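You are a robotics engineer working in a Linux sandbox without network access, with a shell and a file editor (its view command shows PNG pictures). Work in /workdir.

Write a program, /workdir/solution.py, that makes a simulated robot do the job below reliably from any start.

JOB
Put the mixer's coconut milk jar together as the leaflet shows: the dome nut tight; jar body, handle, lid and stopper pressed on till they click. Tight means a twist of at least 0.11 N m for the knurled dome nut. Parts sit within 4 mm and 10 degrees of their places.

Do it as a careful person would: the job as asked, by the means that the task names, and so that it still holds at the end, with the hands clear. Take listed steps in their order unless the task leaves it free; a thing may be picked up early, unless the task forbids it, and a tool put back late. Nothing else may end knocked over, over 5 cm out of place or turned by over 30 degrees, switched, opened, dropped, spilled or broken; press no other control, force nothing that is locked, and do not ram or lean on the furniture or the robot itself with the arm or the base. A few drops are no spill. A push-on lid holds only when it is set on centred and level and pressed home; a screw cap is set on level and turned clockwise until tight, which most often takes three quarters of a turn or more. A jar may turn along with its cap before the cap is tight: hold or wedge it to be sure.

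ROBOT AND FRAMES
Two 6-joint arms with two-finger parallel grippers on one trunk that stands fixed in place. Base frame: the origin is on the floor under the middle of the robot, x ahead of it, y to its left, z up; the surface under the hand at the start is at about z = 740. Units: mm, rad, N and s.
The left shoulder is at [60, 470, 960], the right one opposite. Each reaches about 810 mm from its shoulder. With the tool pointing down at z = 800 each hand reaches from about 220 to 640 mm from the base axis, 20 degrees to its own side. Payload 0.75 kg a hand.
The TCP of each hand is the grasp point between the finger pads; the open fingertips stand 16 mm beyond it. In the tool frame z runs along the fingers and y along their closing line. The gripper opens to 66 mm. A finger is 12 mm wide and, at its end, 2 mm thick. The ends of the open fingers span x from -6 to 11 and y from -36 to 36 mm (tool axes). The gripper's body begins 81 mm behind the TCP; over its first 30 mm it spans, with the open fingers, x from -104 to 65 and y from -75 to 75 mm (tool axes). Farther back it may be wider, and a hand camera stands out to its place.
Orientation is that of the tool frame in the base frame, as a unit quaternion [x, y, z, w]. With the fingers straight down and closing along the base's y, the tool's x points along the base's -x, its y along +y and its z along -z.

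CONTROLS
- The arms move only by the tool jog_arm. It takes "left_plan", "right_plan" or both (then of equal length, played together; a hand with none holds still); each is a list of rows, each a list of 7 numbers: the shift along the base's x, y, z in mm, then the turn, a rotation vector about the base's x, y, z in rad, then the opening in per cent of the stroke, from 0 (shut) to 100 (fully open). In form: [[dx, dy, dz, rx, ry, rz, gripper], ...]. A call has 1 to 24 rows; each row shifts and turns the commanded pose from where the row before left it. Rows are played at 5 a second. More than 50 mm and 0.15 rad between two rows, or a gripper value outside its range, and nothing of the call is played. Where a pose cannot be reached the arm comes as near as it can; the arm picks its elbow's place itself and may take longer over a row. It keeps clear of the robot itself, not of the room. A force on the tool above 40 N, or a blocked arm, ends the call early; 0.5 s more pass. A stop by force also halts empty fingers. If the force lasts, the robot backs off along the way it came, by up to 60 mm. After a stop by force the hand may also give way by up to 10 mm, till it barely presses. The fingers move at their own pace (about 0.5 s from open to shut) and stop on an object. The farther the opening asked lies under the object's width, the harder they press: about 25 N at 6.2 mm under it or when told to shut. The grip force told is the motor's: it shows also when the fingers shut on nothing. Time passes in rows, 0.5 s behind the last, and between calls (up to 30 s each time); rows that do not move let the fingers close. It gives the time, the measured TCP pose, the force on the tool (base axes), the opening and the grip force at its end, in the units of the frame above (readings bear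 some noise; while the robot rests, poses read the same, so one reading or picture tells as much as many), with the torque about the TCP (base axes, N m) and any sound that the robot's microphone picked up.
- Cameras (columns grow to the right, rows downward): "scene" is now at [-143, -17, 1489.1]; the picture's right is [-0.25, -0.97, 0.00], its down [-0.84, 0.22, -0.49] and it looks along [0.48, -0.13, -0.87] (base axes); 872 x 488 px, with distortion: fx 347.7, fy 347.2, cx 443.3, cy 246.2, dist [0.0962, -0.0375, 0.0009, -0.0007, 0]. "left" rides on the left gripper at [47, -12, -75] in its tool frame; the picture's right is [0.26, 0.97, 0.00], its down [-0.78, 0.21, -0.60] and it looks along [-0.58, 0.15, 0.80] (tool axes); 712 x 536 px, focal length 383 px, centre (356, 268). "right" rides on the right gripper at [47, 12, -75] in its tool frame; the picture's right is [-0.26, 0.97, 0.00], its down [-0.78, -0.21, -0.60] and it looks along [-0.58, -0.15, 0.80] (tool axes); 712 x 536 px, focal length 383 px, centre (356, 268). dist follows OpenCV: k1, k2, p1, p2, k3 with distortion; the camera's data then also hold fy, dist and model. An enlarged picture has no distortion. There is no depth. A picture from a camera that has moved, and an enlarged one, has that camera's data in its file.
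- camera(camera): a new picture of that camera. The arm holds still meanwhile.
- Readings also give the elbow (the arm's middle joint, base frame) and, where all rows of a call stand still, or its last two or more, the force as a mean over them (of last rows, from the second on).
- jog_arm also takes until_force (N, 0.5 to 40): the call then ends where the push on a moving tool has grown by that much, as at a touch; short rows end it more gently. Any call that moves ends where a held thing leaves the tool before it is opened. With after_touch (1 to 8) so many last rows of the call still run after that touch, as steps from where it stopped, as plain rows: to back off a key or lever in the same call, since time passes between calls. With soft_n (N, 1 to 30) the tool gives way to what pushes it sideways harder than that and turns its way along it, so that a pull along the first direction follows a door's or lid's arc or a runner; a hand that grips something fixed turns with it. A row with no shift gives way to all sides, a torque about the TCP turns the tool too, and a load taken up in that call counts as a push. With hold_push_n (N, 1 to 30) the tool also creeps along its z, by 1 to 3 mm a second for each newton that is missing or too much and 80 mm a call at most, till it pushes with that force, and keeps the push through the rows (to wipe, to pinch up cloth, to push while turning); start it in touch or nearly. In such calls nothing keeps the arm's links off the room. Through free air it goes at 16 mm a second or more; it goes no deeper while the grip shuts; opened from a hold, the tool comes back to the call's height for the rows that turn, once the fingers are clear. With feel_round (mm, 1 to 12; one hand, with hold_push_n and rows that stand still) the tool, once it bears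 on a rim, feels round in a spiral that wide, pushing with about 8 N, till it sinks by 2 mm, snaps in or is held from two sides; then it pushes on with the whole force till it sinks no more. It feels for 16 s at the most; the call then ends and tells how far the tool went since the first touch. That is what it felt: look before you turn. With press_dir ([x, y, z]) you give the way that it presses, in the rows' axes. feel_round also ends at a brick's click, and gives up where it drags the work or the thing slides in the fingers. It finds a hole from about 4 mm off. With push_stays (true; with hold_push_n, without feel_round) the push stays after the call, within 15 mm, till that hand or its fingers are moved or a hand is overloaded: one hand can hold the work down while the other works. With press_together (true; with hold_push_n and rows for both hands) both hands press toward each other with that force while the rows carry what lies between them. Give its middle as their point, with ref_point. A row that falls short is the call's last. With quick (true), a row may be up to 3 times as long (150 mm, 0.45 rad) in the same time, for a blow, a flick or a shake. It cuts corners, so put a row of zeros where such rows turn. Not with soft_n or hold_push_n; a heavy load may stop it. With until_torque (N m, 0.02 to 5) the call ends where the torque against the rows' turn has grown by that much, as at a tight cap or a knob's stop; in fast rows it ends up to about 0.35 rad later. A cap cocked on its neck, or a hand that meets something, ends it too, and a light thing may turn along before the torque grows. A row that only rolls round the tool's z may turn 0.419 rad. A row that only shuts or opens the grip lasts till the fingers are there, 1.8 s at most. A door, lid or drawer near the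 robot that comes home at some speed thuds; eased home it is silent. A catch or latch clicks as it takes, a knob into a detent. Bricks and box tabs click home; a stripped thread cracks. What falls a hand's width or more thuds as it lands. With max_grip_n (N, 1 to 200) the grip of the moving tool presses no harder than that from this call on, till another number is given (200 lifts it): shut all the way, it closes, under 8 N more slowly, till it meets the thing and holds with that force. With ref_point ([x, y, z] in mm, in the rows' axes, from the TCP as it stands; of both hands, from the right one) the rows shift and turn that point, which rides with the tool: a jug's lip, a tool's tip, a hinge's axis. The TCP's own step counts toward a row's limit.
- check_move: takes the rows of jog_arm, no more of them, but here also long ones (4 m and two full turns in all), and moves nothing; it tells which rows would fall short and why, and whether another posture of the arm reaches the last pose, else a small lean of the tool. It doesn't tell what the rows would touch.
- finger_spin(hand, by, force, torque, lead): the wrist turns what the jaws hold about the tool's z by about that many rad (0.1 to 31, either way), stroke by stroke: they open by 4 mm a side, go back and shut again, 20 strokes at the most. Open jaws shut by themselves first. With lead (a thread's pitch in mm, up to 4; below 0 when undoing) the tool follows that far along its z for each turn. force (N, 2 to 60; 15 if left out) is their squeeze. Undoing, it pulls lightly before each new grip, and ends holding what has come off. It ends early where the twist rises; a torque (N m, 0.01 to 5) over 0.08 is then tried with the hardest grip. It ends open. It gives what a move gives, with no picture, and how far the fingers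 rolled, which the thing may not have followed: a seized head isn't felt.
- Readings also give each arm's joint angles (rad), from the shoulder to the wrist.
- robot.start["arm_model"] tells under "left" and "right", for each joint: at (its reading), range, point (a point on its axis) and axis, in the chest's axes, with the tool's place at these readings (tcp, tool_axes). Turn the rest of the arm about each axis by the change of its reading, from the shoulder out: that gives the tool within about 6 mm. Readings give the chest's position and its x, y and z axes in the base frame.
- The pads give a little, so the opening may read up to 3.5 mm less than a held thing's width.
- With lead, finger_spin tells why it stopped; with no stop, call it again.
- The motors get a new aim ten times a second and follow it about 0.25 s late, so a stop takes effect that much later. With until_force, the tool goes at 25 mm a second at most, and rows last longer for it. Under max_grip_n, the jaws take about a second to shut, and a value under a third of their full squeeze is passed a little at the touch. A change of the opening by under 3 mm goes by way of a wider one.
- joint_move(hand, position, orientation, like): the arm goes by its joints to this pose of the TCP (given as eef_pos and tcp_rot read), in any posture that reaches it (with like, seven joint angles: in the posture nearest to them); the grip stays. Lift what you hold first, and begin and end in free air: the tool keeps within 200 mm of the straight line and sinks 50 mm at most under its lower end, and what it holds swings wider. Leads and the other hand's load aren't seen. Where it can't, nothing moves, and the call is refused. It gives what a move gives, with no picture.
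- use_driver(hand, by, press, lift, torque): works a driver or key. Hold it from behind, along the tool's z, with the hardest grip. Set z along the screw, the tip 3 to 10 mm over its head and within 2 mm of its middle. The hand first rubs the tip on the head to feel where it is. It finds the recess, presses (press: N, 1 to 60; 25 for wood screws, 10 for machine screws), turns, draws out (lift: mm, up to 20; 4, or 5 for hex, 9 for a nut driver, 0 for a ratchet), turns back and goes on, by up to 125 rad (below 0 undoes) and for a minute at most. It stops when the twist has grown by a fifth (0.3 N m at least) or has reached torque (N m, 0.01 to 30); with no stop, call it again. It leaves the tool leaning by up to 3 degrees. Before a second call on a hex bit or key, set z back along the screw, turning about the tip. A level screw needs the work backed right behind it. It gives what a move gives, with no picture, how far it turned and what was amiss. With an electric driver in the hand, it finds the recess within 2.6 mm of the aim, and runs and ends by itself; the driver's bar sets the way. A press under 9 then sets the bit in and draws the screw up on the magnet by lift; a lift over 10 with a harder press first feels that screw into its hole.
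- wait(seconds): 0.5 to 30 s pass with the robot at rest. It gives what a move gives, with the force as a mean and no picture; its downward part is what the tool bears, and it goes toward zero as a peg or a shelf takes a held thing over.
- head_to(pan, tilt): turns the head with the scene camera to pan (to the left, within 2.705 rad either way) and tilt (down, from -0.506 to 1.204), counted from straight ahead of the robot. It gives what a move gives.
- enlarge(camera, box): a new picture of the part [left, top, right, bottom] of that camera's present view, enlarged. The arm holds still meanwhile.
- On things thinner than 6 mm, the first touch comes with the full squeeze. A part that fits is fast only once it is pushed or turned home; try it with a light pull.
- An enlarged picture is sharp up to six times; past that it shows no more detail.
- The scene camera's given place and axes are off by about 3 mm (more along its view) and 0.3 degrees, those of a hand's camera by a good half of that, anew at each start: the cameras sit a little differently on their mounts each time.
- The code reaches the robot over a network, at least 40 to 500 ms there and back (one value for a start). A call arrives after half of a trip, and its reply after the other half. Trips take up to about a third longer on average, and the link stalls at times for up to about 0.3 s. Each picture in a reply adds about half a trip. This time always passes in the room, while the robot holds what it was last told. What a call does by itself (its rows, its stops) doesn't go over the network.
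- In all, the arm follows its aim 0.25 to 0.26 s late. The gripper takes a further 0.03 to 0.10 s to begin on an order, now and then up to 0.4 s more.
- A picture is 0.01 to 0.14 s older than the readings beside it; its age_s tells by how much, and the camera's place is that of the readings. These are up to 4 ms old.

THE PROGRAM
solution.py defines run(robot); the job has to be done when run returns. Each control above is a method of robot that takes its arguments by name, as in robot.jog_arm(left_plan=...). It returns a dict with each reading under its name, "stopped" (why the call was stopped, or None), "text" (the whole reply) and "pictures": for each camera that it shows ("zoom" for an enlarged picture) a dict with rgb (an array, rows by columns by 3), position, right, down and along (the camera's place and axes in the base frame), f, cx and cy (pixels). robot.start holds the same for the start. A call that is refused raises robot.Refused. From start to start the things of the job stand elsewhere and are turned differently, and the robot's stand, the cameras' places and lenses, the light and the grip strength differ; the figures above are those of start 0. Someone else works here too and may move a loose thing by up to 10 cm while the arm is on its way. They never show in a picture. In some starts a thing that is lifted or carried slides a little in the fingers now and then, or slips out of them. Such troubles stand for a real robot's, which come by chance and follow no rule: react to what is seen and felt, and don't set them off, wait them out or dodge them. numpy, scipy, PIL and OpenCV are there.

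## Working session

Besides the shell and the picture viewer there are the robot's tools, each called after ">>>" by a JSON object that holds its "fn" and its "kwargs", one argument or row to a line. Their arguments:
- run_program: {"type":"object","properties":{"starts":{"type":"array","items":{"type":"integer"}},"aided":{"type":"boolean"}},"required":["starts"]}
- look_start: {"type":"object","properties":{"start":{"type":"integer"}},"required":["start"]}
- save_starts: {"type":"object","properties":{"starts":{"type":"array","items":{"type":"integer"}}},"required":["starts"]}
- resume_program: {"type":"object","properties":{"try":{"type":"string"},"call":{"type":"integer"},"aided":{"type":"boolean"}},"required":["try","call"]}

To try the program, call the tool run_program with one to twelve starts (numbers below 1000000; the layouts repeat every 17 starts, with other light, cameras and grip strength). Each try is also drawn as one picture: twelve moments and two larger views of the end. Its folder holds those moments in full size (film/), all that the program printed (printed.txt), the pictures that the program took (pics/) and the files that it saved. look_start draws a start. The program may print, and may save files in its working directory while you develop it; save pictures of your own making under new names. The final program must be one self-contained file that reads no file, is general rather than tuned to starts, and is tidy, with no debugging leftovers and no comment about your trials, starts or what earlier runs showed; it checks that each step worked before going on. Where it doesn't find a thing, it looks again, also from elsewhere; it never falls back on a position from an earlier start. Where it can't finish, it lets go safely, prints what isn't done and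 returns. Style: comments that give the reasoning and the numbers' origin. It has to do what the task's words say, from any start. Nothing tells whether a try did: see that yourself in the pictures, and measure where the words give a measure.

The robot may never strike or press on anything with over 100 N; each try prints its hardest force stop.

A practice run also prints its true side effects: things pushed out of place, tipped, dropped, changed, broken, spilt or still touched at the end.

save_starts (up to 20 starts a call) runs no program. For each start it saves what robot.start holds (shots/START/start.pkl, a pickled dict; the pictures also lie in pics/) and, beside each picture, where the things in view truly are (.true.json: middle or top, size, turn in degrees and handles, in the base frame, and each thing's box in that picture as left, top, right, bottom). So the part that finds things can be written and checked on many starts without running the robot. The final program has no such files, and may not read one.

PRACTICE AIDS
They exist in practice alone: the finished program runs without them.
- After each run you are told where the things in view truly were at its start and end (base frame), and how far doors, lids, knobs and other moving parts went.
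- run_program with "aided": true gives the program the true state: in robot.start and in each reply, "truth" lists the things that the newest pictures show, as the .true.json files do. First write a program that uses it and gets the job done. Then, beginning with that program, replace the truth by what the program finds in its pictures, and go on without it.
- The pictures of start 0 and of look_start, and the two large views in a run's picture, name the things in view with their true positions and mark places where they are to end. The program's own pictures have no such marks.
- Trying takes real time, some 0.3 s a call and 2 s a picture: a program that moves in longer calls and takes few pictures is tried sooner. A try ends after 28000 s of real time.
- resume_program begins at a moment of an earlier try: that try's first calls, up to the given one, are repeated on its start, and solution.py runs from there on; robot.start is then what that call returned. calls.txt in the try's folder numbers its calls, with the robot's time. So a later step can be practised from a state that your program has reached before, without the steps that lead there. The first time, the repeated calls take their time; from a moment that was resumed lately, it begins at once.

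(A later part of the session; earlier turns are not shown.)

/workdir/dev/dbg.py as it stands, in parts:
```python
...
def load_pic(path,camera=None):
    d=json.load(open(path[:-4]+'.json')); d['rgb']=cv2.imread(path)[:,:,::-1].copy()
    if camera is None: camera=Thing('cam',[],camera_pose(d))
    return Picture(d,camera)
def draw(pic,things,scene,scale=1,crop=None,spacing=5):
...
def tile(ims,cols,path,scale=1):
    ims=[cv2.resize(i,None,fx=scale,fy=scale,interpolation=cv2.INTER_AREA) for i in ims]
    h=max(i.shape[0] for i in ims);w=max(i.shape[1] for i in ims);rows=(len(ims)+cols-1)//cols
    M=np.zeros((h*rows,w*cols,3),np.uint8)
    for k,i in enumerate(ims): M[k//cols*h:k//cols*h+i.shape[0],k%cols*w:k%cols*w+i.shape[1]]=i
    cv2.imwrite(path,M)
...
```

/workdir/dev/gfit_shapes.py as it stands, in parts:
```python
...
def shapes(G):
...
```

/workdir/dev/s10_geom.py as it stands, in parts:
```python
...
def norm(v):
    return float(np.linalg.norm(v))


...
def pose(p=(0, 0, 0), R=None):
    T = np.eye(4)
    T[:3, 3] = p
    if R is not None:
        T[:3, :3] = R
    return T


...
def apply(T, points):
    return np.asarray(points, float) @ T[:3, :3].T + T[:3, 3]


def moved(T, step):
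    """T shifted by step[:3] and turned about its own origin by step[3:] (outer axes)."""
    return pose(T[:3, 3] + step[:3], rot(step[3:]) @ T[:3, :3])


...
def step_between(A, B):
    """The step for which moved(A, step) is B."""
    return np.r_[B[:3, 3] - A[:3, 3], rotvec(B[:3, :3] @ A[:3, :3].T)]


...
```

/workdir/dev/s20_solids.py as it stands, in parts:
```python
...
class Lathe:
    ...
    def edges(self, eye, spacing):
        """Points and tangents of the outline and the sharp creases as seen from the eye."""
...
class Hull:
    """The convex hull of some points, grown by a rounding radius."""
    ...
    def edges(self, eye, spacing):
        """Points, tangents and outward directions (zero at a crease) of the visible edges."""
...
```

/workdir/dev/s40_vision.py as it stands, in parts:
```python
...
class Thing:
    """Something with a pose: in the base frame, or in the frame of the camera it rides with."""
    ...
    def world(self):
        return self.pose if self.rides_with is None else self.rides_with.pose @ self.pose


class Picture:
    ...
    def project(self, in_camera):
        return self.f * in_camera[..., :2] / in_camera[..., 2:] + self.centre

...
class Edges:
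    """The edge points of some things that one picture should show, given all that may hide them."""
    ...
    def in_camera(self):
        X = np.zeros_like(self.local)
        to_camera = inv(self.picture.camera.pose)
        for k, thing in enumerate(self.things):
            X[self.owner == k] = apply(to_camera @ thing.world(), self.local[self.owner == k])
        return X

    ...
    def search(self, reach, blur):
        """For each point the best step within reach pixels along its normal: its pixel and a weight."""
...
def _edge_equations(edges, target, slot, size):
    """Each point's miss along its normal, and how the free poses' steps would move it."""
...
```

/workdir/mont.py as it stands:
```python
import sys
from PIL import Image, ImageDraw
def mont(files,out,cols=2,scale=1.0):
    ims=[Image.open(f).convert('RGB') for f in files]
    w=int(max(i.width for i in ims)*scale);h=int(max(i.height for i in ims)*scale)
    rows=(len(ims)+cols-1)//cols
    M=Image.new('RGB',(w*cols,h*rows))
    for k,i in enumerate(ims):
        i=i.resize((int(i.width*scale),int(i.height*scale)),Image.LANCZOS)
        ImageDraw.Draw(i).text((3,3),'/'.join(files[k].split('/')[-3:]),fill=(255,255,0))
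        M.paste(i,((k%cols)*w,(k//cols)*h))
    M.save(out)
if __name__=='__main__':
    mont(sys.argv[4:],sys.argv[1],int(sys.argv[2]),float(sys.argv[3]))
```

>>> {"fn": "run_program", "kwargs": {
  "starts": [0,17],
  "aided": true
}}

```text
start 0: the program ran to its end; ended at 160 s after 132 calls; force stops 0; side effects: none; picture: runs/007_start0/film.png
truly, at the start (base frame, mm): jar foot middle [456.0, -72.0, 779.0], turned -103.0 degrees; black seal bush middle [328.0, -251.0, 763.0], turned -86.0 degrees; four-armed beater middle [338.0, -380.0, 763.0], turned -86.0 degrees; brass spacer middle [393.0, -246.0, 763.0], turned -86.0 degrees; two-armed beater middle [417.0, -375.0, 763.0], turned -86.0 degrees; red gasket middle [503.0, -367.0, 756.0], turned -108.0 degrees; filter sleeve middle [534.0, 298.0, 801.0], turned 103.0 degrees; knurled dome nut middle [282.0, -247.0, 762.0], turned -24.0 degrees; jar body middle [520.0, 153.0, 804.0], turned -97.0 degrees; jar handle middle [355.0, -30.0, 755.0], turned -164.0 degrees; milk jar lid middle [392.0, 292.0, 767.0], turned -97.0 degrees; white stopper middle [474.0, -250.0, 768.0], turned -171.0 degrees; beater parts board middle [433.0, -318.0, 753.0], turned -86.0 degrees; jar parts board middle [458.0, 217.0, 788.0], turned -97.0 degrees
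truly, at the end (base frame, mm): jar foot middle [525.0, -12.0, 779.0], turned -103.0 degrees; black seal bush middle [328.0, -251.0, 763.0], turned -86.0 degrees; four-armed beater middle [338.0, -380.0, 763.0], turned -86.0 degrees; brass spacer middle [393.0, -246.0, 763.0], turned -86.0 degrees; two-armed beater middle [417.0, -375.0, 763.0], turned -86.0 degrees; red gasket middle [503.0, -367.0, 756.0], turned -108.0 degrees; filter sleeve middle [534.0, 298.0, 801.0], turned 103.0 degrees; knurled dome nut middle [282.0, -247.0, 762.0], turned -24.0 degrees; jar body middle [520.0, 153.0, 804.0], turned -97.0 degrees; jar handle middle [355.0, -30.0, 755.0], turned -164.0 degrees; milk jar lid middle [392.0, 292.0, 767.0], turned -97.0 degrees; white stopper middle [474.0, -250.0, 768.0], turned -171.0 degrees; beater parts board middle [433.0, -318.0, 753.0], turned -86.0 degrees; jar parts board middle [458.0, 217.0, 788.0], turned -97.0 degrees; red tape gun middle [571.0, 619.0, 769.0], turned 0.0 degrees
1 None
91 109.8 [331.4 173.5 953. ] [  1.6    0.25 -74.22] q [ 843.  197. 1677.  -26. 1276. -447.] F [-5.1  5.7 -0.7] T [-0.04  0.03  0.08] 65.9 0.0 None
93 113.1 [296.   98.4 922. ] [-8.73 -8.39  5.51] q [1030.  227. 1761.  -68.  951. 1161.] F [0.9 0.1 2.9] T [ 0.04  0.08 -0.05] 65.9 0.1 None
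95 115.8 [369.3 205.6 936.1] [  0.   -18.37 -48.01] q [ 756.   61. 1957. -134.  833.  -14.] F [ 4.8 -5.9 -0.5] T [0.01 0.13 0.12] 65.9 0.1 None
 98 117.8 [372.6 209.3 937.7] [  0.12 -18.62 -48.15] q [ 744.   58. 1957. -133.  833.  -31.] F [ 5.8 -3.7 -1. ] T [-0.02  0.05 -0.06] 65.9 0.3 None
 101 119.8 [367.4 208.9 940.5] [ -0.12 -18.98 -48.28] q [ 754.   40. 1969. -136.  833.  -19.] F [-5.5  4.3 -1.5] T [-0.04 -0.03  0.07] 65.9 0.0 None
 104 122.2 [370.4 206.4 939.5] [ -0.24 -19.09 -48.02] q [ 752.   52. 1958. -134.  829.  -19.] F [ 2.1 -3.  -0.1] T [0.1  0.04 0.07] 65.9 0.2 None
 107 124.6 [371.6 210.  937.4] [ -0.12 -18.86 -48.29] q [ 742.   51. 1965. -129.  824.  -35.] F [ 2.2 -0.5 -0.7] T [-0.07 -0.03 -0.06] 65.9 0.1 None
109 128.3 [289.3 154.7 915. ] [ 3.99  1.06 43.09] q [ 942.  243. 1749.    0. 1220. 1695.] F [-3.4  6.3 -1. ] T [-0.03 -0.08 -0.08] 65.9 0.1 None
111 134.1 [370.8 154.9 905.1] [  10.05   -6.14 -121.54] q [  848.   305.  1702.  -143.  1023. -1211.] F [ 3.5 -3.9  1.2] T [0.06 0.01 0.04] 65.9 0.1 None
113 138.4 [295.7 197.7 912.2] [ 9.3   2.3  -9.76] q [ 902.  206. 1822.  -86. 1262.  764.] F [ 5.4 -4.8 -0.8] T [-0.04 -0.07 -0.11] 65.9 0.0 None
115 140.3 [393.4 182.9 943.6] [ -7.11  -9.44 -33.44] q [ 688.  204. 1716.   59. 1028.   75.] F [-5.5  4.5 -1.1] T [0.08 0.11 0.04] 65.9 0.0 None
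117 142.2 [310.3 245.2 947.9] [-7.46 -8.04 -2.53] q [ 726. -117. 2101.   10.  967.  677.] F [ 5.6 -3.6  0.7] T [ 0.05  0.08 -0.05] 65.9 0.0 None
 120 144.2 [310.9 246.8 947.7] [-7.46 -8.04 -2.18] q [ 723. -119. 2105.   12.  963.  675.] F [ 5.3 -3.6  0.6] T [ 0.02  0.08 -0.06] 65.9 0.0 None
 123 146.2 [305.2 247.3 946.8] [-7.46 -8.04 -2.3 ] q [ 733. -133. 2124.    9.  960.  688.] F [-4.3  2.9 -1.2] T [0.1  0.04 0.04] 65.9 0.2 None
 126 148.7 [305.8 246.  946.8] [-7.46 -8.27 -2.07] q [ 738. -129. 2121.    3.  958.  698.] F [-3.6  1.3  0.3] T [0.06 0.   0.03] 65.9 0.0 None
 129 151.1 [307.1 248.1 946.6] [-7.46 -7.92 -2.3 ] q [ 726. -129. 2119.   12.  962.  679.] F [-1.2  2.8 -0.2] T [ 0.05  0.04 -0.07] 65.9 0.2 None
131 155.6 [343.2  64.8 927.6] [  15.89  -10.97 -122.78] q [ 1049.   412.  1468.  -248.  1108. -1016.] F [-4.1  7.5 -0.6] T [-0.15  0.01  0.06] 65.9 0.1 None

start 17: the program ran to its end; ended at 182 s after 132 calls; force stops 0; side effects: none; picture: runs/007_start17/film.png
truly, at the start (base frame, mm): jar foot middle [456.0, -72.0, 779.0], turned -103.0 degrees; black seal bush middle [328.0, -251.0, 763.0], turned -86.0 degrees; four-armed beater middle [337.0, -380.0, 763.0], turned -86.0 degrees; brass spacer middle [393.0, -246.0, 763.0], turned -86.0 degrees; two-armed beater middle [417.0, -375.0, 763.0], turned -86.0 degrees; red gasket middle [503.0, -368.0, 756.0], turned -108.0 degrees; filter sleeve middle [534.0, 298.0, 801.0], turned 103.0 degrees; knurled dome nut middle [282.0, -247.0, 762.0], turned -24.0 degrees; jar body middle [520.0, 152.0, 804.0], turned -97.0 degrees; jar handle middle [355.0, -30.0, 755.0], turned -164.0 degrees; milk jar lid middle [392.0, 292.0, 767.0], turned -97.0 degrees; white stopper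 middle [473.0, -250.0, 768.0], turned -171.0 degrees; beater parts board middle [433.0, -319.0, 753.0], turned -86.0 degrees; jar parts board middle [458.0, 216.0, 788.0], turned -97.0 degrees
truly, at the end (base frame, mm): jar foot middle [456.0, -72.0, 779.0], turned -103.0 degrees; black seal bush middle [328.0, -251.0, 763.0], turned -86.0 degrees; four-armed beater middle [337.0, -380.0, 763.0], turned -86.0 degrees; brass spacer middle [393.0, -246.0, 763.0], turned -86.0 degrees; two-armed beater middle [417.0, -375.0, 763.0], turned -86.0 degrees; red gasket middle [503.0, -368.0, 756.0], turned -108.0 degrees; filter sleeve middle [534.0, 298.0, 801.0], turned 103.0 degrees; knurled dome nut middle [282.0, -247.0, 762.0], turned -24.0 degrees; jar body middle [520.0, 152.0, 804.0], turned -97.0 degrees; jar handle middle [355.0, -30.0, 755.0], turned -164.0 degrees; milk jar lid middle [392.0, 292.0, 767.0], turned -97.0 degrees; white stopper middle [473.0, -250.0, 768.0], turned -171.0 degrees; beater parts board middle [433.0, -319.0, 753.0], turned -86.0 degrees; jar parts board middle [458.0, 216.0, 788.0], turned -97.0 degrees; red tape gun middle [572.0, 618.0, 769.0], turned 0.0 degrees
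 124.2 [334.2 173.3 951.1] [  1.6    0.74 -74.15] q [ 836.  211. 1665.  -26. 1285. -450.] F [-4.1  5.4 -1.5] T [-0.1  -0.02  0.05] 65.8 0.0 None
93 127.9 [295.2  96.7 921.8] [-8.73 -8.61  5.86] q [1037.  230. 1758.  -75.  951. 1175.] F [ 0.9 -0.1  1.8] T [ 0.07  0.07 -0.05] 65.8 0.1 None
95 131.1 [368.6 207.9 938. ] [  0.   -18.72 -47.99] q [ 754.   51. 1963. -138.  833.  -14.] F [ 5.4 -5.8 -0.5] T [0.06 0.1  0.11] 65.8 0.1 None
 98 133.6 [372.4 209.4 937.1] [  0.24 -18.74 -48.4 ] q [ 745.   56. 1960. -140.  829.  -28.] F [ 5.1 -4.9 -0.2] T [ 0.07  0.14 -0.03] 65.8 0.0 None
 101 136.0 [366.5 209.7 940.5] [  0.12 -19.21 -48.38] q [ 756.   35. 1976. -145.  829.  -16.] F [-5.4  2.9 -1.1] T [ 0.   -0.07  0.05] 65.8 0.0 None
 104 138.8 [369.5 207.3 940.9] [  0.   -18.96 -48.24] q [ 754.   47. 1958. -140.  836.  -17.] F [ 2.3 -1.7  1.1] T [0.08 0.02 0.08] 65.8 0.2 None
 107 141.7 [371.4 210.5 938.4] [ -0.24 -18.98 -48.39] q [ 740.   47. 1967. -127.  826.  -42.] F [ 1.9  0.1 -1.3] T [-0.06 -0.04 -0.1 ] 65.8 0.1 None
109 145.8 [288.8 156.6 917.6] [ 4.34  1.41 43.09] q [ 939.  241. 1744.    5. 1236. 1688.] F [-4.4  5.9 -0.8] T [-0.03 -0.05 -0.14] 65.8 0.0 None
111 151.8 [370.5 151.9 907. ] [  10.46   -6.42 -121.2 ] q [  855.   305.  1695.  -150.  1026. -1197.] F [ 2.  -3.2  1.9] T [0.05 0.07 0.09] 65.8 0.1 None
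113 156.4 [296.8 198.8 908.9] [  8.84   2.07 -10.11] q [ 897.  204. 1834.  -84. 1241.  754.] F [ 5.9 -6.2 -1.4] T [-0.1  -0.08 -0.1 ] 65.8 0.1 None
115 158.7 [392.8 185.  943.6] [ -6.75  -9.55 -33.19] q [ 688.  197. 1724.   52. 1025.   84.] F [-5.8  3.9 -0.7] T [0.1  0.08 0.08] 65.8 0.0 None
117 161.1 [310.2 244.4 946.6] [-7.58 -7.92 -2.41] q [ 728. -115. 2105.   14.  960.  677.] F [ 5.  -4.4 -0.2] T [-0.05 -0.03 -0.06] 65.8 0.1 None
 120 163.6 [310.4 245.4 945.6] [-7.58 -7.92 -2.41] q [ 724. -113. 2107.   14.  960.  674.] F [ 5.2 -3.3 -0.3] T [ 0.03  0.09 -0.06] 65.8 0.1 None
 123 166.2 [305.1 248.2 946.7] [-7.46 -7.92 -2.53] q [ 730. -134. 2126.   10.  960.  681.] F [-4.2  3.5 -1.4] T [0.05 0.04 0.03] 65.8 0.3 None
 126 169.0 [306.4 245.3 947.3] [-7.81 -8.03 -2.41] q [ 733. -129. 2119.   14.  956.  682.] F [-2.5  1.3 -0.8] T [-0.03 -0.03  0.06] 65.8 0.1 None
 129 171.9 [308.2 247.  946.8] [-7.58 -8.15 -2.41] q [ 726. -127. 2117.   12.  958.  677.] F [-0.4  3.2  0. ] T [ 0.03  0.03 -0.05] 65.8 0.1 None
131 177.0 [341.7  64.6 926.4] [  16.02  -10.82 -122.52] q [ 1054.   412.  1475.  -253.  1107. -1005.] F [-4.9  8.2 -1.4] T [-0.09  0.04  0.06] 65.8 0.1 None
```

```bash
cd /workdir; ls runs; cd runs/007_start0/pics; z=($(ls *right.png)); python3 /workdir/mont.py /workdir/pics/a.png 2 1 ${z[@]:1:4}
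```

```text
002_start1
003_start0
004_start0
005_start0
006_start0
007_start0
007_start17
```

View /workdir/pics/a.png

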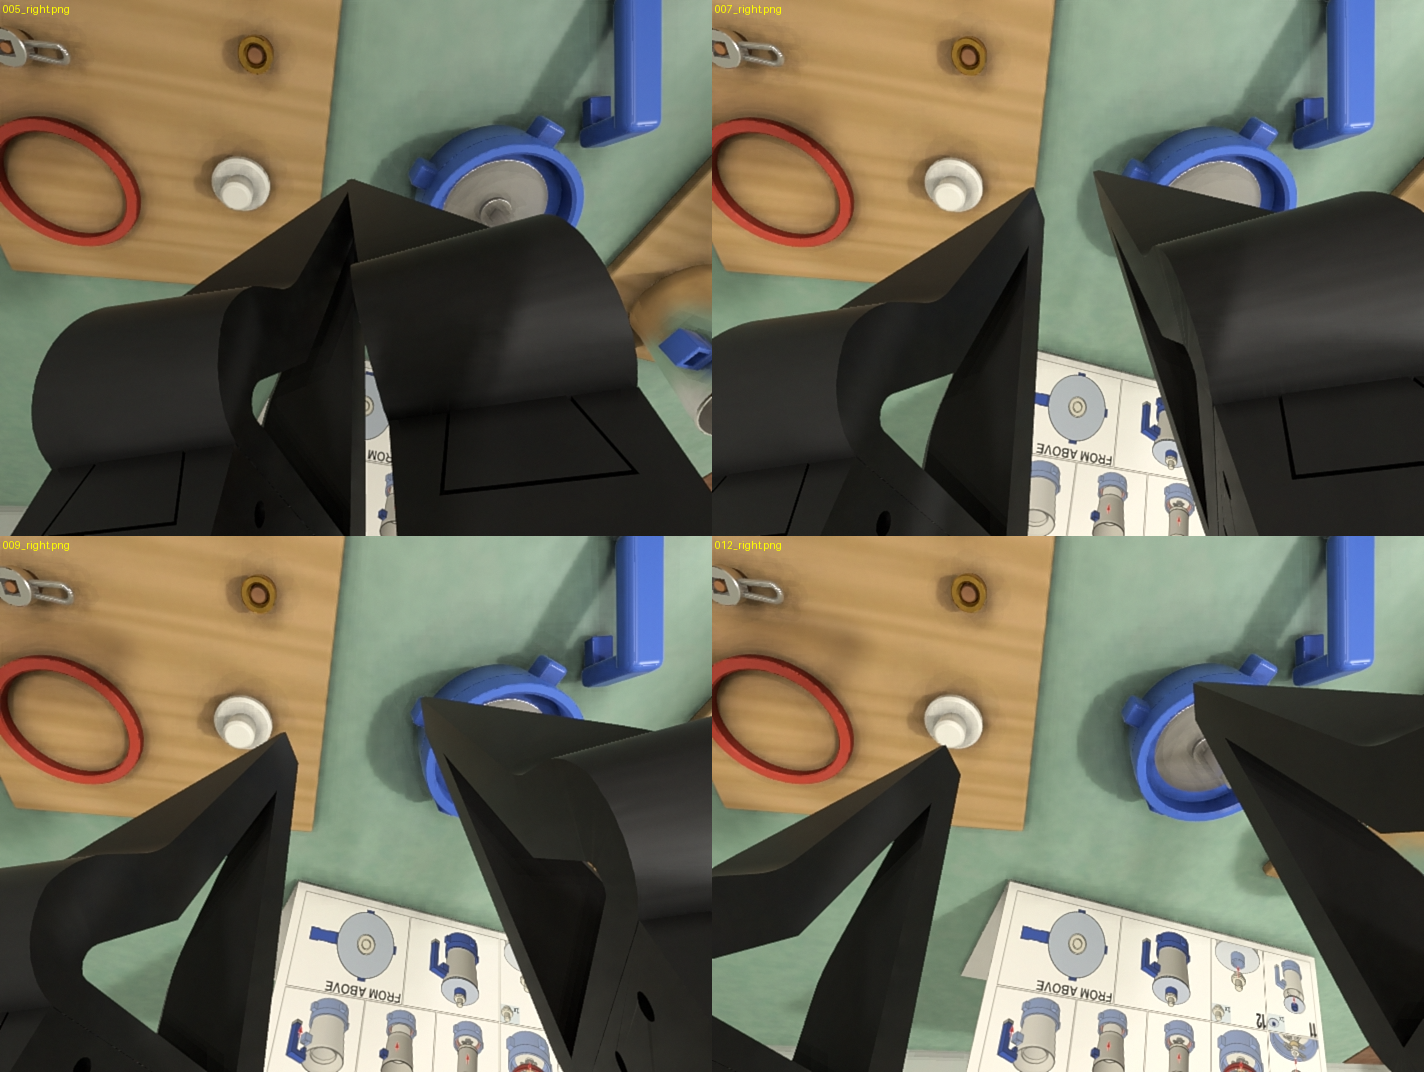

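```bash
cd /workdir/dev; cat > sfit.py <<'E'
# offline: joint fit of poses and shape parameters
from scipy.spatial import cKDTree
def shape_fit(views,G,names,shapes,kind,priors,reaches,sig=2.0,G0=None):
    """views: list of (pictures, things, scene); kind(thing)->shape key"""
    G0=G0 or dict(G); free=list(priors); slot={t:slice(6*k,6*k+6) for k,t in enumerate(free)}; n=6*len(free); N=n+len(names)
    allthings=set(t for v in views for t in list(v[1])+list(v[2]))
    for reach in reaches:
        S=shapes(G)
        for t in allthings: t.solids=S[kind(t)]
        eps=0.02; SP=[]
        for nm in names:
            S2=shapes({**G,nm:G[nm]+eps}); ch={}
            for k in S:
                sg=lambda L:np.concatenate([np.r_[s.a.ravel(),s.at] if isinstance(s,Lathe) else np.r_[s.corners.ravel(),s.rounding] for s in L])
                if not np.array_equal(sg(S[k]),sg(S2[k])): ch[k]=S2[k]
            SP.append(ch)
        H=np.zeros((N,N));g=np.zeros(N);ss=0;sw=0
        for t in free:
            K=np.linalg.inv(priors[t][1]); H[slot[t],slot[t]]=K; g[slot[t]]=K@step_between(t.pose,priors[t][0])
        for i,nm in enumerate(names): H[n+i,n+i]=1/sig**2; g[n+i]=(G0[nm]-G[nm])/sig**2
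        for pics,things,scene in views:
          for p in pics:
            e=Edges(p,things,scene)
            if not len(e.local): continue
            target,found=e.search(reach,float(np.clip(np.round(reach/5),1,4)))
            J,miss=_edge_equations(e,target,slot,N); px=p.project(e.in_camera())
            for k,t in enumerate(things):
                rows=np.flatnonzero(e.owner==k)
                if not len(rows): continue
                T=inv(p.camera.pose)@t.world(); eye=inv(T)[:3,3]
                steps=[7*max(norm(apply(T,s.centre)),60)/p.f for s in t.solids]
                for i,ch in enumerate(SP):
                    if kind(t) in ch:
                        pts=np.vstack([s.edges(eye,st)[0] for s,st in zip(ch[kind(t)],steps)])
                        d,j=cKDTree(pts).query(e.local[rows]); ok=d<8*eps
                        J[rows,n+i]=ok*np.sum((p.project(apply(T,pts[j]))-px[rows])*e.normal[rows],axis=1)/eps
            w=e.weight*found/(1+(miss/(reach/2.5))**2)**2/max(3,reach/2)**2
            H+=J.T@(J*w[:,None]);g+=J.T@(w*miss);ss+=w@miss**2;sw+=w.sum()
        st=np.linalg.solve(H,g)
        for t in free: t.pose=moved(t.pose,st[slot[t]])
        for i,nm in enumerate(names): G[nm]=G[nm]+float(st[n+i])
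        print('reach',reach,'rms',np.sqrt(ss/sw),'w',sw*max(3,reach/2)**2,flush=True)
    sd=np.sqrt(np.diag(np.linalg.inv(H)))[n:]
    S=shapes(G)
    for t in allthings: t.solids=S[kind(t)]
    print(', '.join('%s=%.2f(%.2f)'%(nm,G[nm],s) for nm,s in zip(names,sd)))
def cov(*s): return np.diag(np.array(s,float)**2)
MOUNT={h:pose([47.2,12.5*s,-75],(lambda M:(lambda U:U[0]@U[2])(np.linalg.svd(M)))(np.array([[-.2563*s,-.7758,-.5765],[.9666,-.206*s,-.1526*s],[0,-.5964,.8027]]))) for h,s in(('right',1),('left',-1))}
def readings_before(log,i):
    while 'left_eef_pos' not in log[i][2]: i-=1
    return log[i][2]
E
python3 - <<'E'
for f in ['s10_geom','s20_solids','s40_vision','dbg','sfit']: exec(open(f'/workdir/dev/{f}.py').read())
from scipy.optimize import least_squares
L=pickle.load(open('../runs/007_start0/log.pkl','rb'))
print([readings_before(L,i)['right_grip_width'] for i in(5,7,9,12)])
M=inv(MOUNT['right'])
def tri(obs):
    f=lambda P:np.concatenate([(lambda X:382.6*X[:2]/X[2]+[356,268]-np.array(uv))(apply(M,[P[0],s*(g/2+P[1]),P[2]])) for s,g,uv in obs])
    o=least_squares(f,[5,0,0.]);print(o.x,np.abs(o.fun).max())
tri([(-1,16.5,(321,187)),(-1,36.3,(286,196)),(-1,66,(233,209)),(1,16.5,(383,171)),(1,36.3,(422,162)),(1,66,(482,147))])
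tri([(-1,16.5,(332,218)),(-1,36.3,(297,227)),(-1,66,(248,238)),(1,66,(484,182))])
tri([(-1,16.5,(226,300)),(-1,36.3,(155,317)),(-1,0,(290,288)),(1,36.3,(520,238)),(1,66,(655,208))])
tri([(-1,16.5,(315,246)),(-1,36.3,(275,256)),(-1,66,(218,268)),(1,66,(515,203))])
E
```

```text
[15.9, 35.7, 65.6, 65.6]
[ 6.39  1.14 22.52] 4.178090219377282
[-3.12  0.81 21.45] 3.8488358858094784
[ 18.1    6.47 -35.56] 15.117161953234529
[0.   3.05 2.94] 4.311802981654125
```

```bash
cd /workdir/dev; cat >> sfit.py <<'E'
def run_pics(d):
    "[(path, readings before, key, log index)] in order"
    L=pickle.load(open(d+'/log.pkl','rb')); files=sorted(f for f in glob.glob(d+'/pics/*.png') if not os.path.basename(f).startswith('000'))
    out=[]
    for i,(n,k,r) in enumerate(L):
        if n in('camera','enlarge'): out.append((files[len(out)],readings_before(L,i),k['camera'],i))
    return out
E
cat >> gfit_shapes.py <<'E'
GF=dict(xa=8,xb=-1.5,zt=16,yt=2,xc=-14,yc=1,xd=20,yd=2,xc2=-5,yc2=22,xd2=17,yd2=20,ox=18,oz=-57,orr=11,oy=40,oy0=2)
def finger(G,s):
    g=type('g',(),G)
    blade=[(g.xa,0,g.zt),(g.xb,0,g.zt),(g.xa,g.yt,g.zt),(g.xb,g.yt,g.zt),(g.xc,g.yc,-60),(g.xd,g.yd,-45),(g.xc2,g.yc2,-60),(g.xd2,g.yd2,-45)]
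    boss=[(g.ox+g.orr*np.cos(a),y,g.oz+g.orr*np.sin(a)) for a in np.radians([0,30,60,90,120]) for y in(g.oy0,g.oy)]+[(x,y,-75) for x in(g.ox+g.orr,-5) for y in(g.oy0+2,g.oy)]
    return [Hull(FINGER,np.array(blade)*[1,s,1]),Hull(FINGER,np.array(boss)*[1,s,1])]
def fshapes(G): return {1:finger(G,1),-1:finger(G,-1)}
E
cat > g2.py <<'E'
for f in ['s10_geom','s20_solids','s40_vision','dbg','sfit','gfit_shapes']: exec(open(f'/workdir/dev/{f}.py').read())
S=fshapes(GF)
views=[];pri={}
def add(path,cam,w,data=None):
    p=load_pic(path,cam); F=[Thing(s,S[s],pose([0,s*w/2,0])) for s in(1,-1)]
    views.append(([p],F,F))
def newcam(h):
    cam=Thing('c',[],MOUNT[h].copy()); pri[cam]=(cam.pose.copy(),cov(1.5,1.5,1.5,.003,.003,.003)); return cam
for d in['007_start0','007_start17']:
    cams={h:newcam(h) for h in MOUNT}
    R=run_pics('../runs/'+d)
    for k,(path,r,h,i) in enumerate(R):
        if r[h+'_grip_width']<60 or k in(3,34): add(path,cams[h],r[h+'_grip_width'])
n0=len(views)
for s in range(1,17):
    d=pickle.load(open(f'../shots/{s}/start.pkl','rb'))
    for h in MOUNT: add(f'../shots/{s}/pics/000_{h}.png',newcam(h),d[h+'_grip_width'])
shape_fit(views,GF,list(GF),fshapes,lambda t:t.name,pri,[30,30,20,20,20,12,12,12,7,7,7,4,4,4],sig=3)
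print({k:round(v,1) for k,v in GF.items()})
print(np.std([step_between(pri[c][0],c.pose) for c in pri],axis=0)*[1,1,1,57,57,57],np.mean([step_between(pri[c][0],c.pose) for c in pri],axis=0))
tile([draw(v[0][0],v[1],v[2]) for v in views[:7]+views[n0:n0+2]],3,'../pics/a.png',0.8)
E
python3 g2.py
```

```text
reach 30 rms 6.2638828859506415 w 4575.897025472116
reach 30 rms 4.89659297412451 w 5991.994166256049
reach 20 rms 2.922585292426639 w 6313.693090043023
reach 20 rms 2.208999260343632 w 7105.967106150365
reach 20 rms 2.591383082161073 w 6811.6171803137495
reach 12 rms 1.1817319554752483 w 7123.193573587588
reach 12 rms 1.058930038606811 w 7291.768302340947
reach 12 rms 0.9675950172445387 w 7409.147903662165
reach 7 rms 0.653156094169328 w 7006.448823685233
reach 7 rms 0.5923360042632978 w 7142.247396808702
reach 7 rms 0.5678884595660593 w 7188.818567759487
reach 4 rms 0.4193754148795627 w 6607.5875313216575
reach 4 rms 0.40846085607978583 w 6647.876342324214
reach 4 rms 0.40524939906329416 w 6659.413581050379
xa=8.77(0.23), xb=-1.57(0.25), zt=16.66(0.16), yt=-0.02(0.05), xc=-28.17(0.31), yc=7.08(0.10), xd=20.68(0.27), yd=4.40(0.17), xc2=-5.00(3.00), yc2=22.00(3.00), xd2=20.69(0.28), yd2=28.48(0.35), ox=18.98(0.35), oz=-56.78(0.45), orr=11.02(0.37), oy=40.10(2.91), oy0=2.22(0.11)
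{'xa': 8.8, 'xb': -1.6, 'zt': 16.7, 'yt': -0.0, 'xc': -28.2, 'yc': 7.1, 'xd': 20.7, 'yd': 4.4, 'xc2': -5.0, 'yc2': 22.0, 'xd2': 20.7, 'yd2': 28.5, 'ox': 19.0, 'oz': -56.8, 'orr': 11.0, 'oy': 40.1, 'oy0': 2.2}
[1.3  1.1  1.71 0.05 0.03 0.07] [ 0.06 -0.08 -0.21  0.   -0.   -0.  ]
```

View /workdir/pics/a.png

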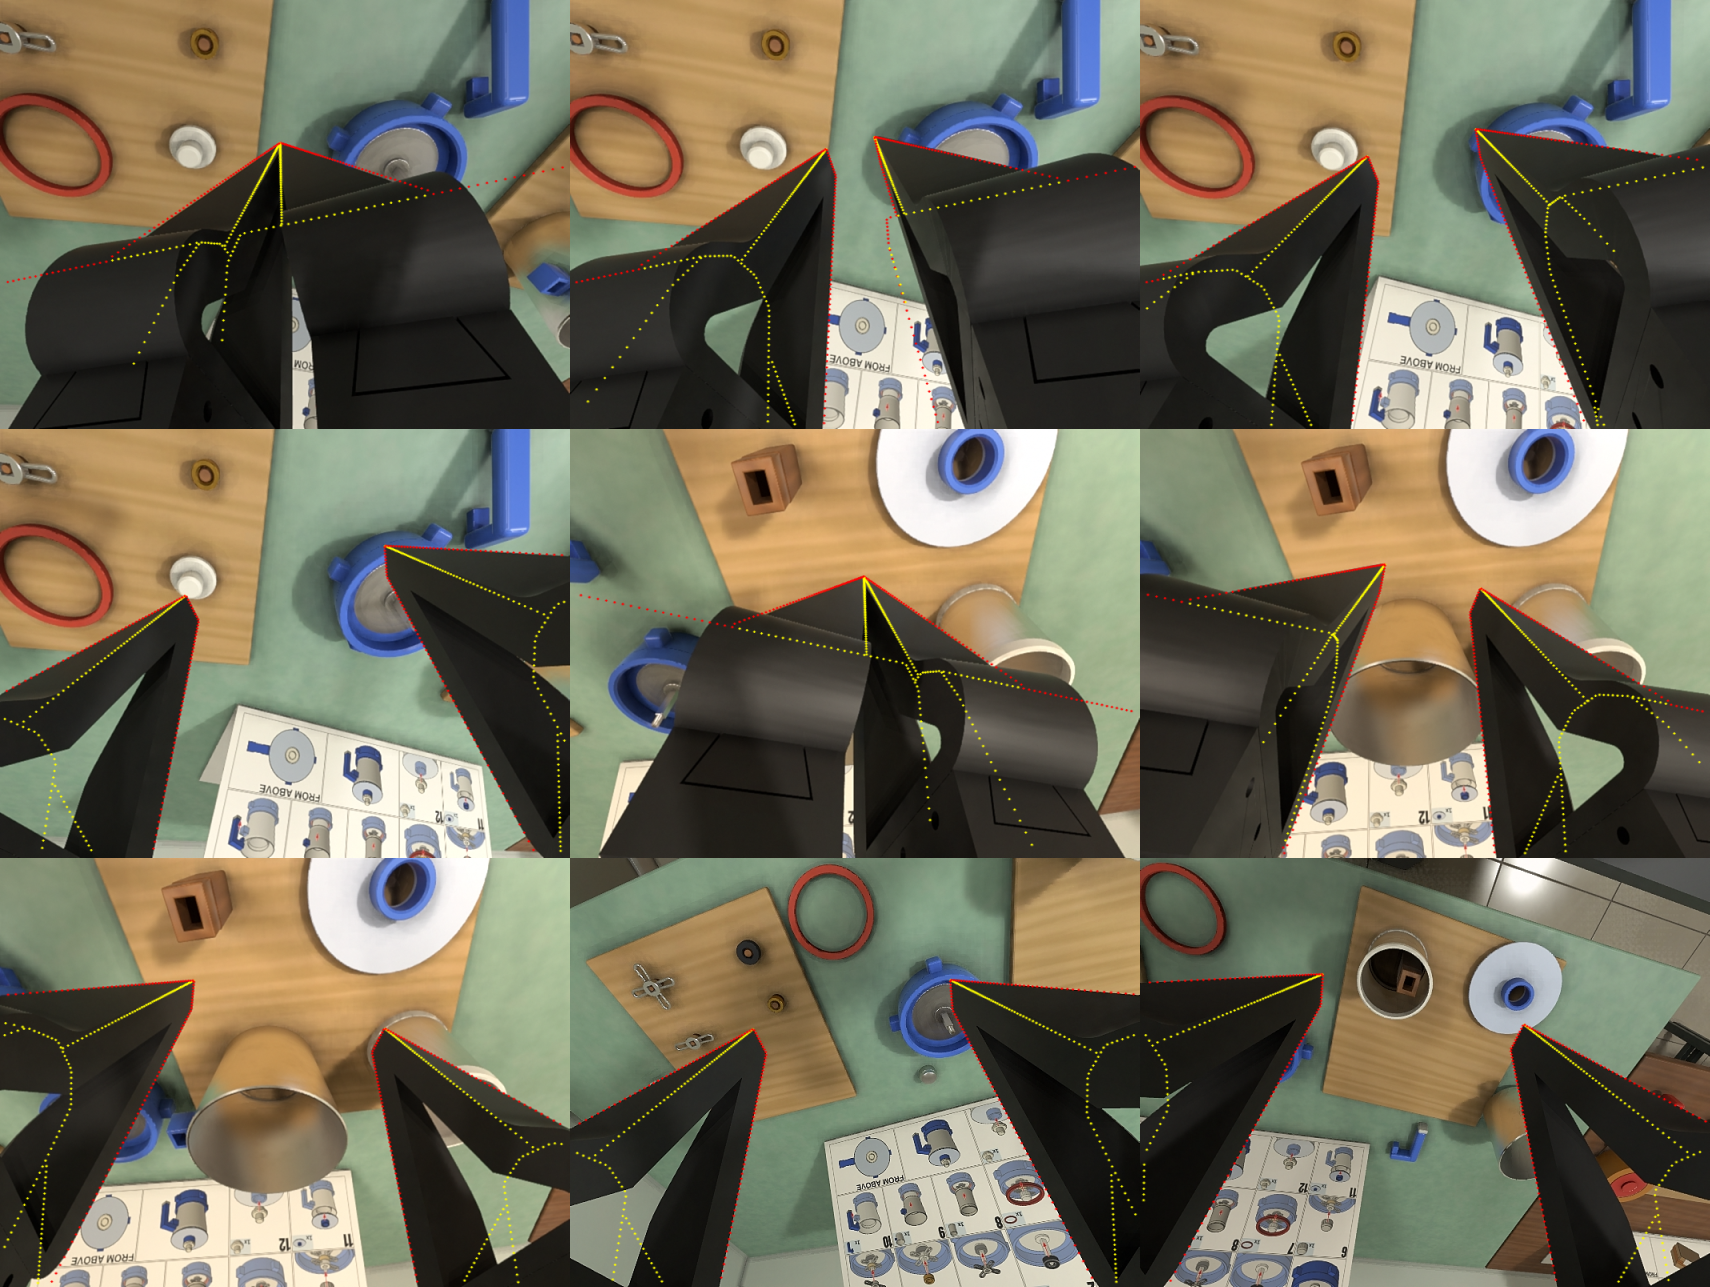

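```bash
cd /workdir/dev; sed -i 's/^GF=.*/GF=dict(xa=8.8,xb=-1.6,zt=16.5,yt=0.5,xc=-28,yc=7,xd=20.7,yd=4.4,xc2=-20,yc2=30,xd2=20.7,yd2=28,ox=21,oz=-54,orr=11,oy=30,oy0=6)/' gfit_shapes.py; sed -i 's/list(GF),fshapes/[k for k in GF if k not in("yt","xc2","yc2")],fshapes/' g2.py; python3 g2.py | tail -3
cat >> sfit.py <<'E'
def aim(camera,pic,shift):
    a=np.array([shift[1],-shift[0],0])/pic.f
    camera.pose=camera.pose@pose(R=rot(a))
def tool_of(r,h): return pose(r[h+'_eef_pos'],Rotation.from_quat(r[h+'_tcp_rot']).as_matrix())
E
```

```text
xa=8.54(0.25), xb=-1.68(0.25), zt=16.76(0.09), xc=-28.71(0.33), yc=7.31(0.09), xd=25.82(0.25), yd=5.57(0.15), xd2=20.46(0.31), yd2=28.88(0.37), ox=19.27(0.33), oz=-55.09(0.30), orr=11.74(0.24), oy=32.45(1.12), oy0=7.09(0.12)
{'xa': 8.5, 'xb': -1.7, 'zt': 16.8, 'yt': 0.5, 'xc': -28.7, 'yc': 7.3, 'xd': 25.8, 'yd': 5.6, 'xc2': -20, 'yc2': 30, 'xd2': 20.5, 'yd2': 28.9, 'ox': 19.3, 'oz': -55.1, 'orr': 11.7, 'oy': 32.4, 'oy0': 7.1}
[1.29 1.13 1.73 0.04 0.04 0.07] [-0.01 -0.09 -0.18  0.   -0.   -0.  ]
```

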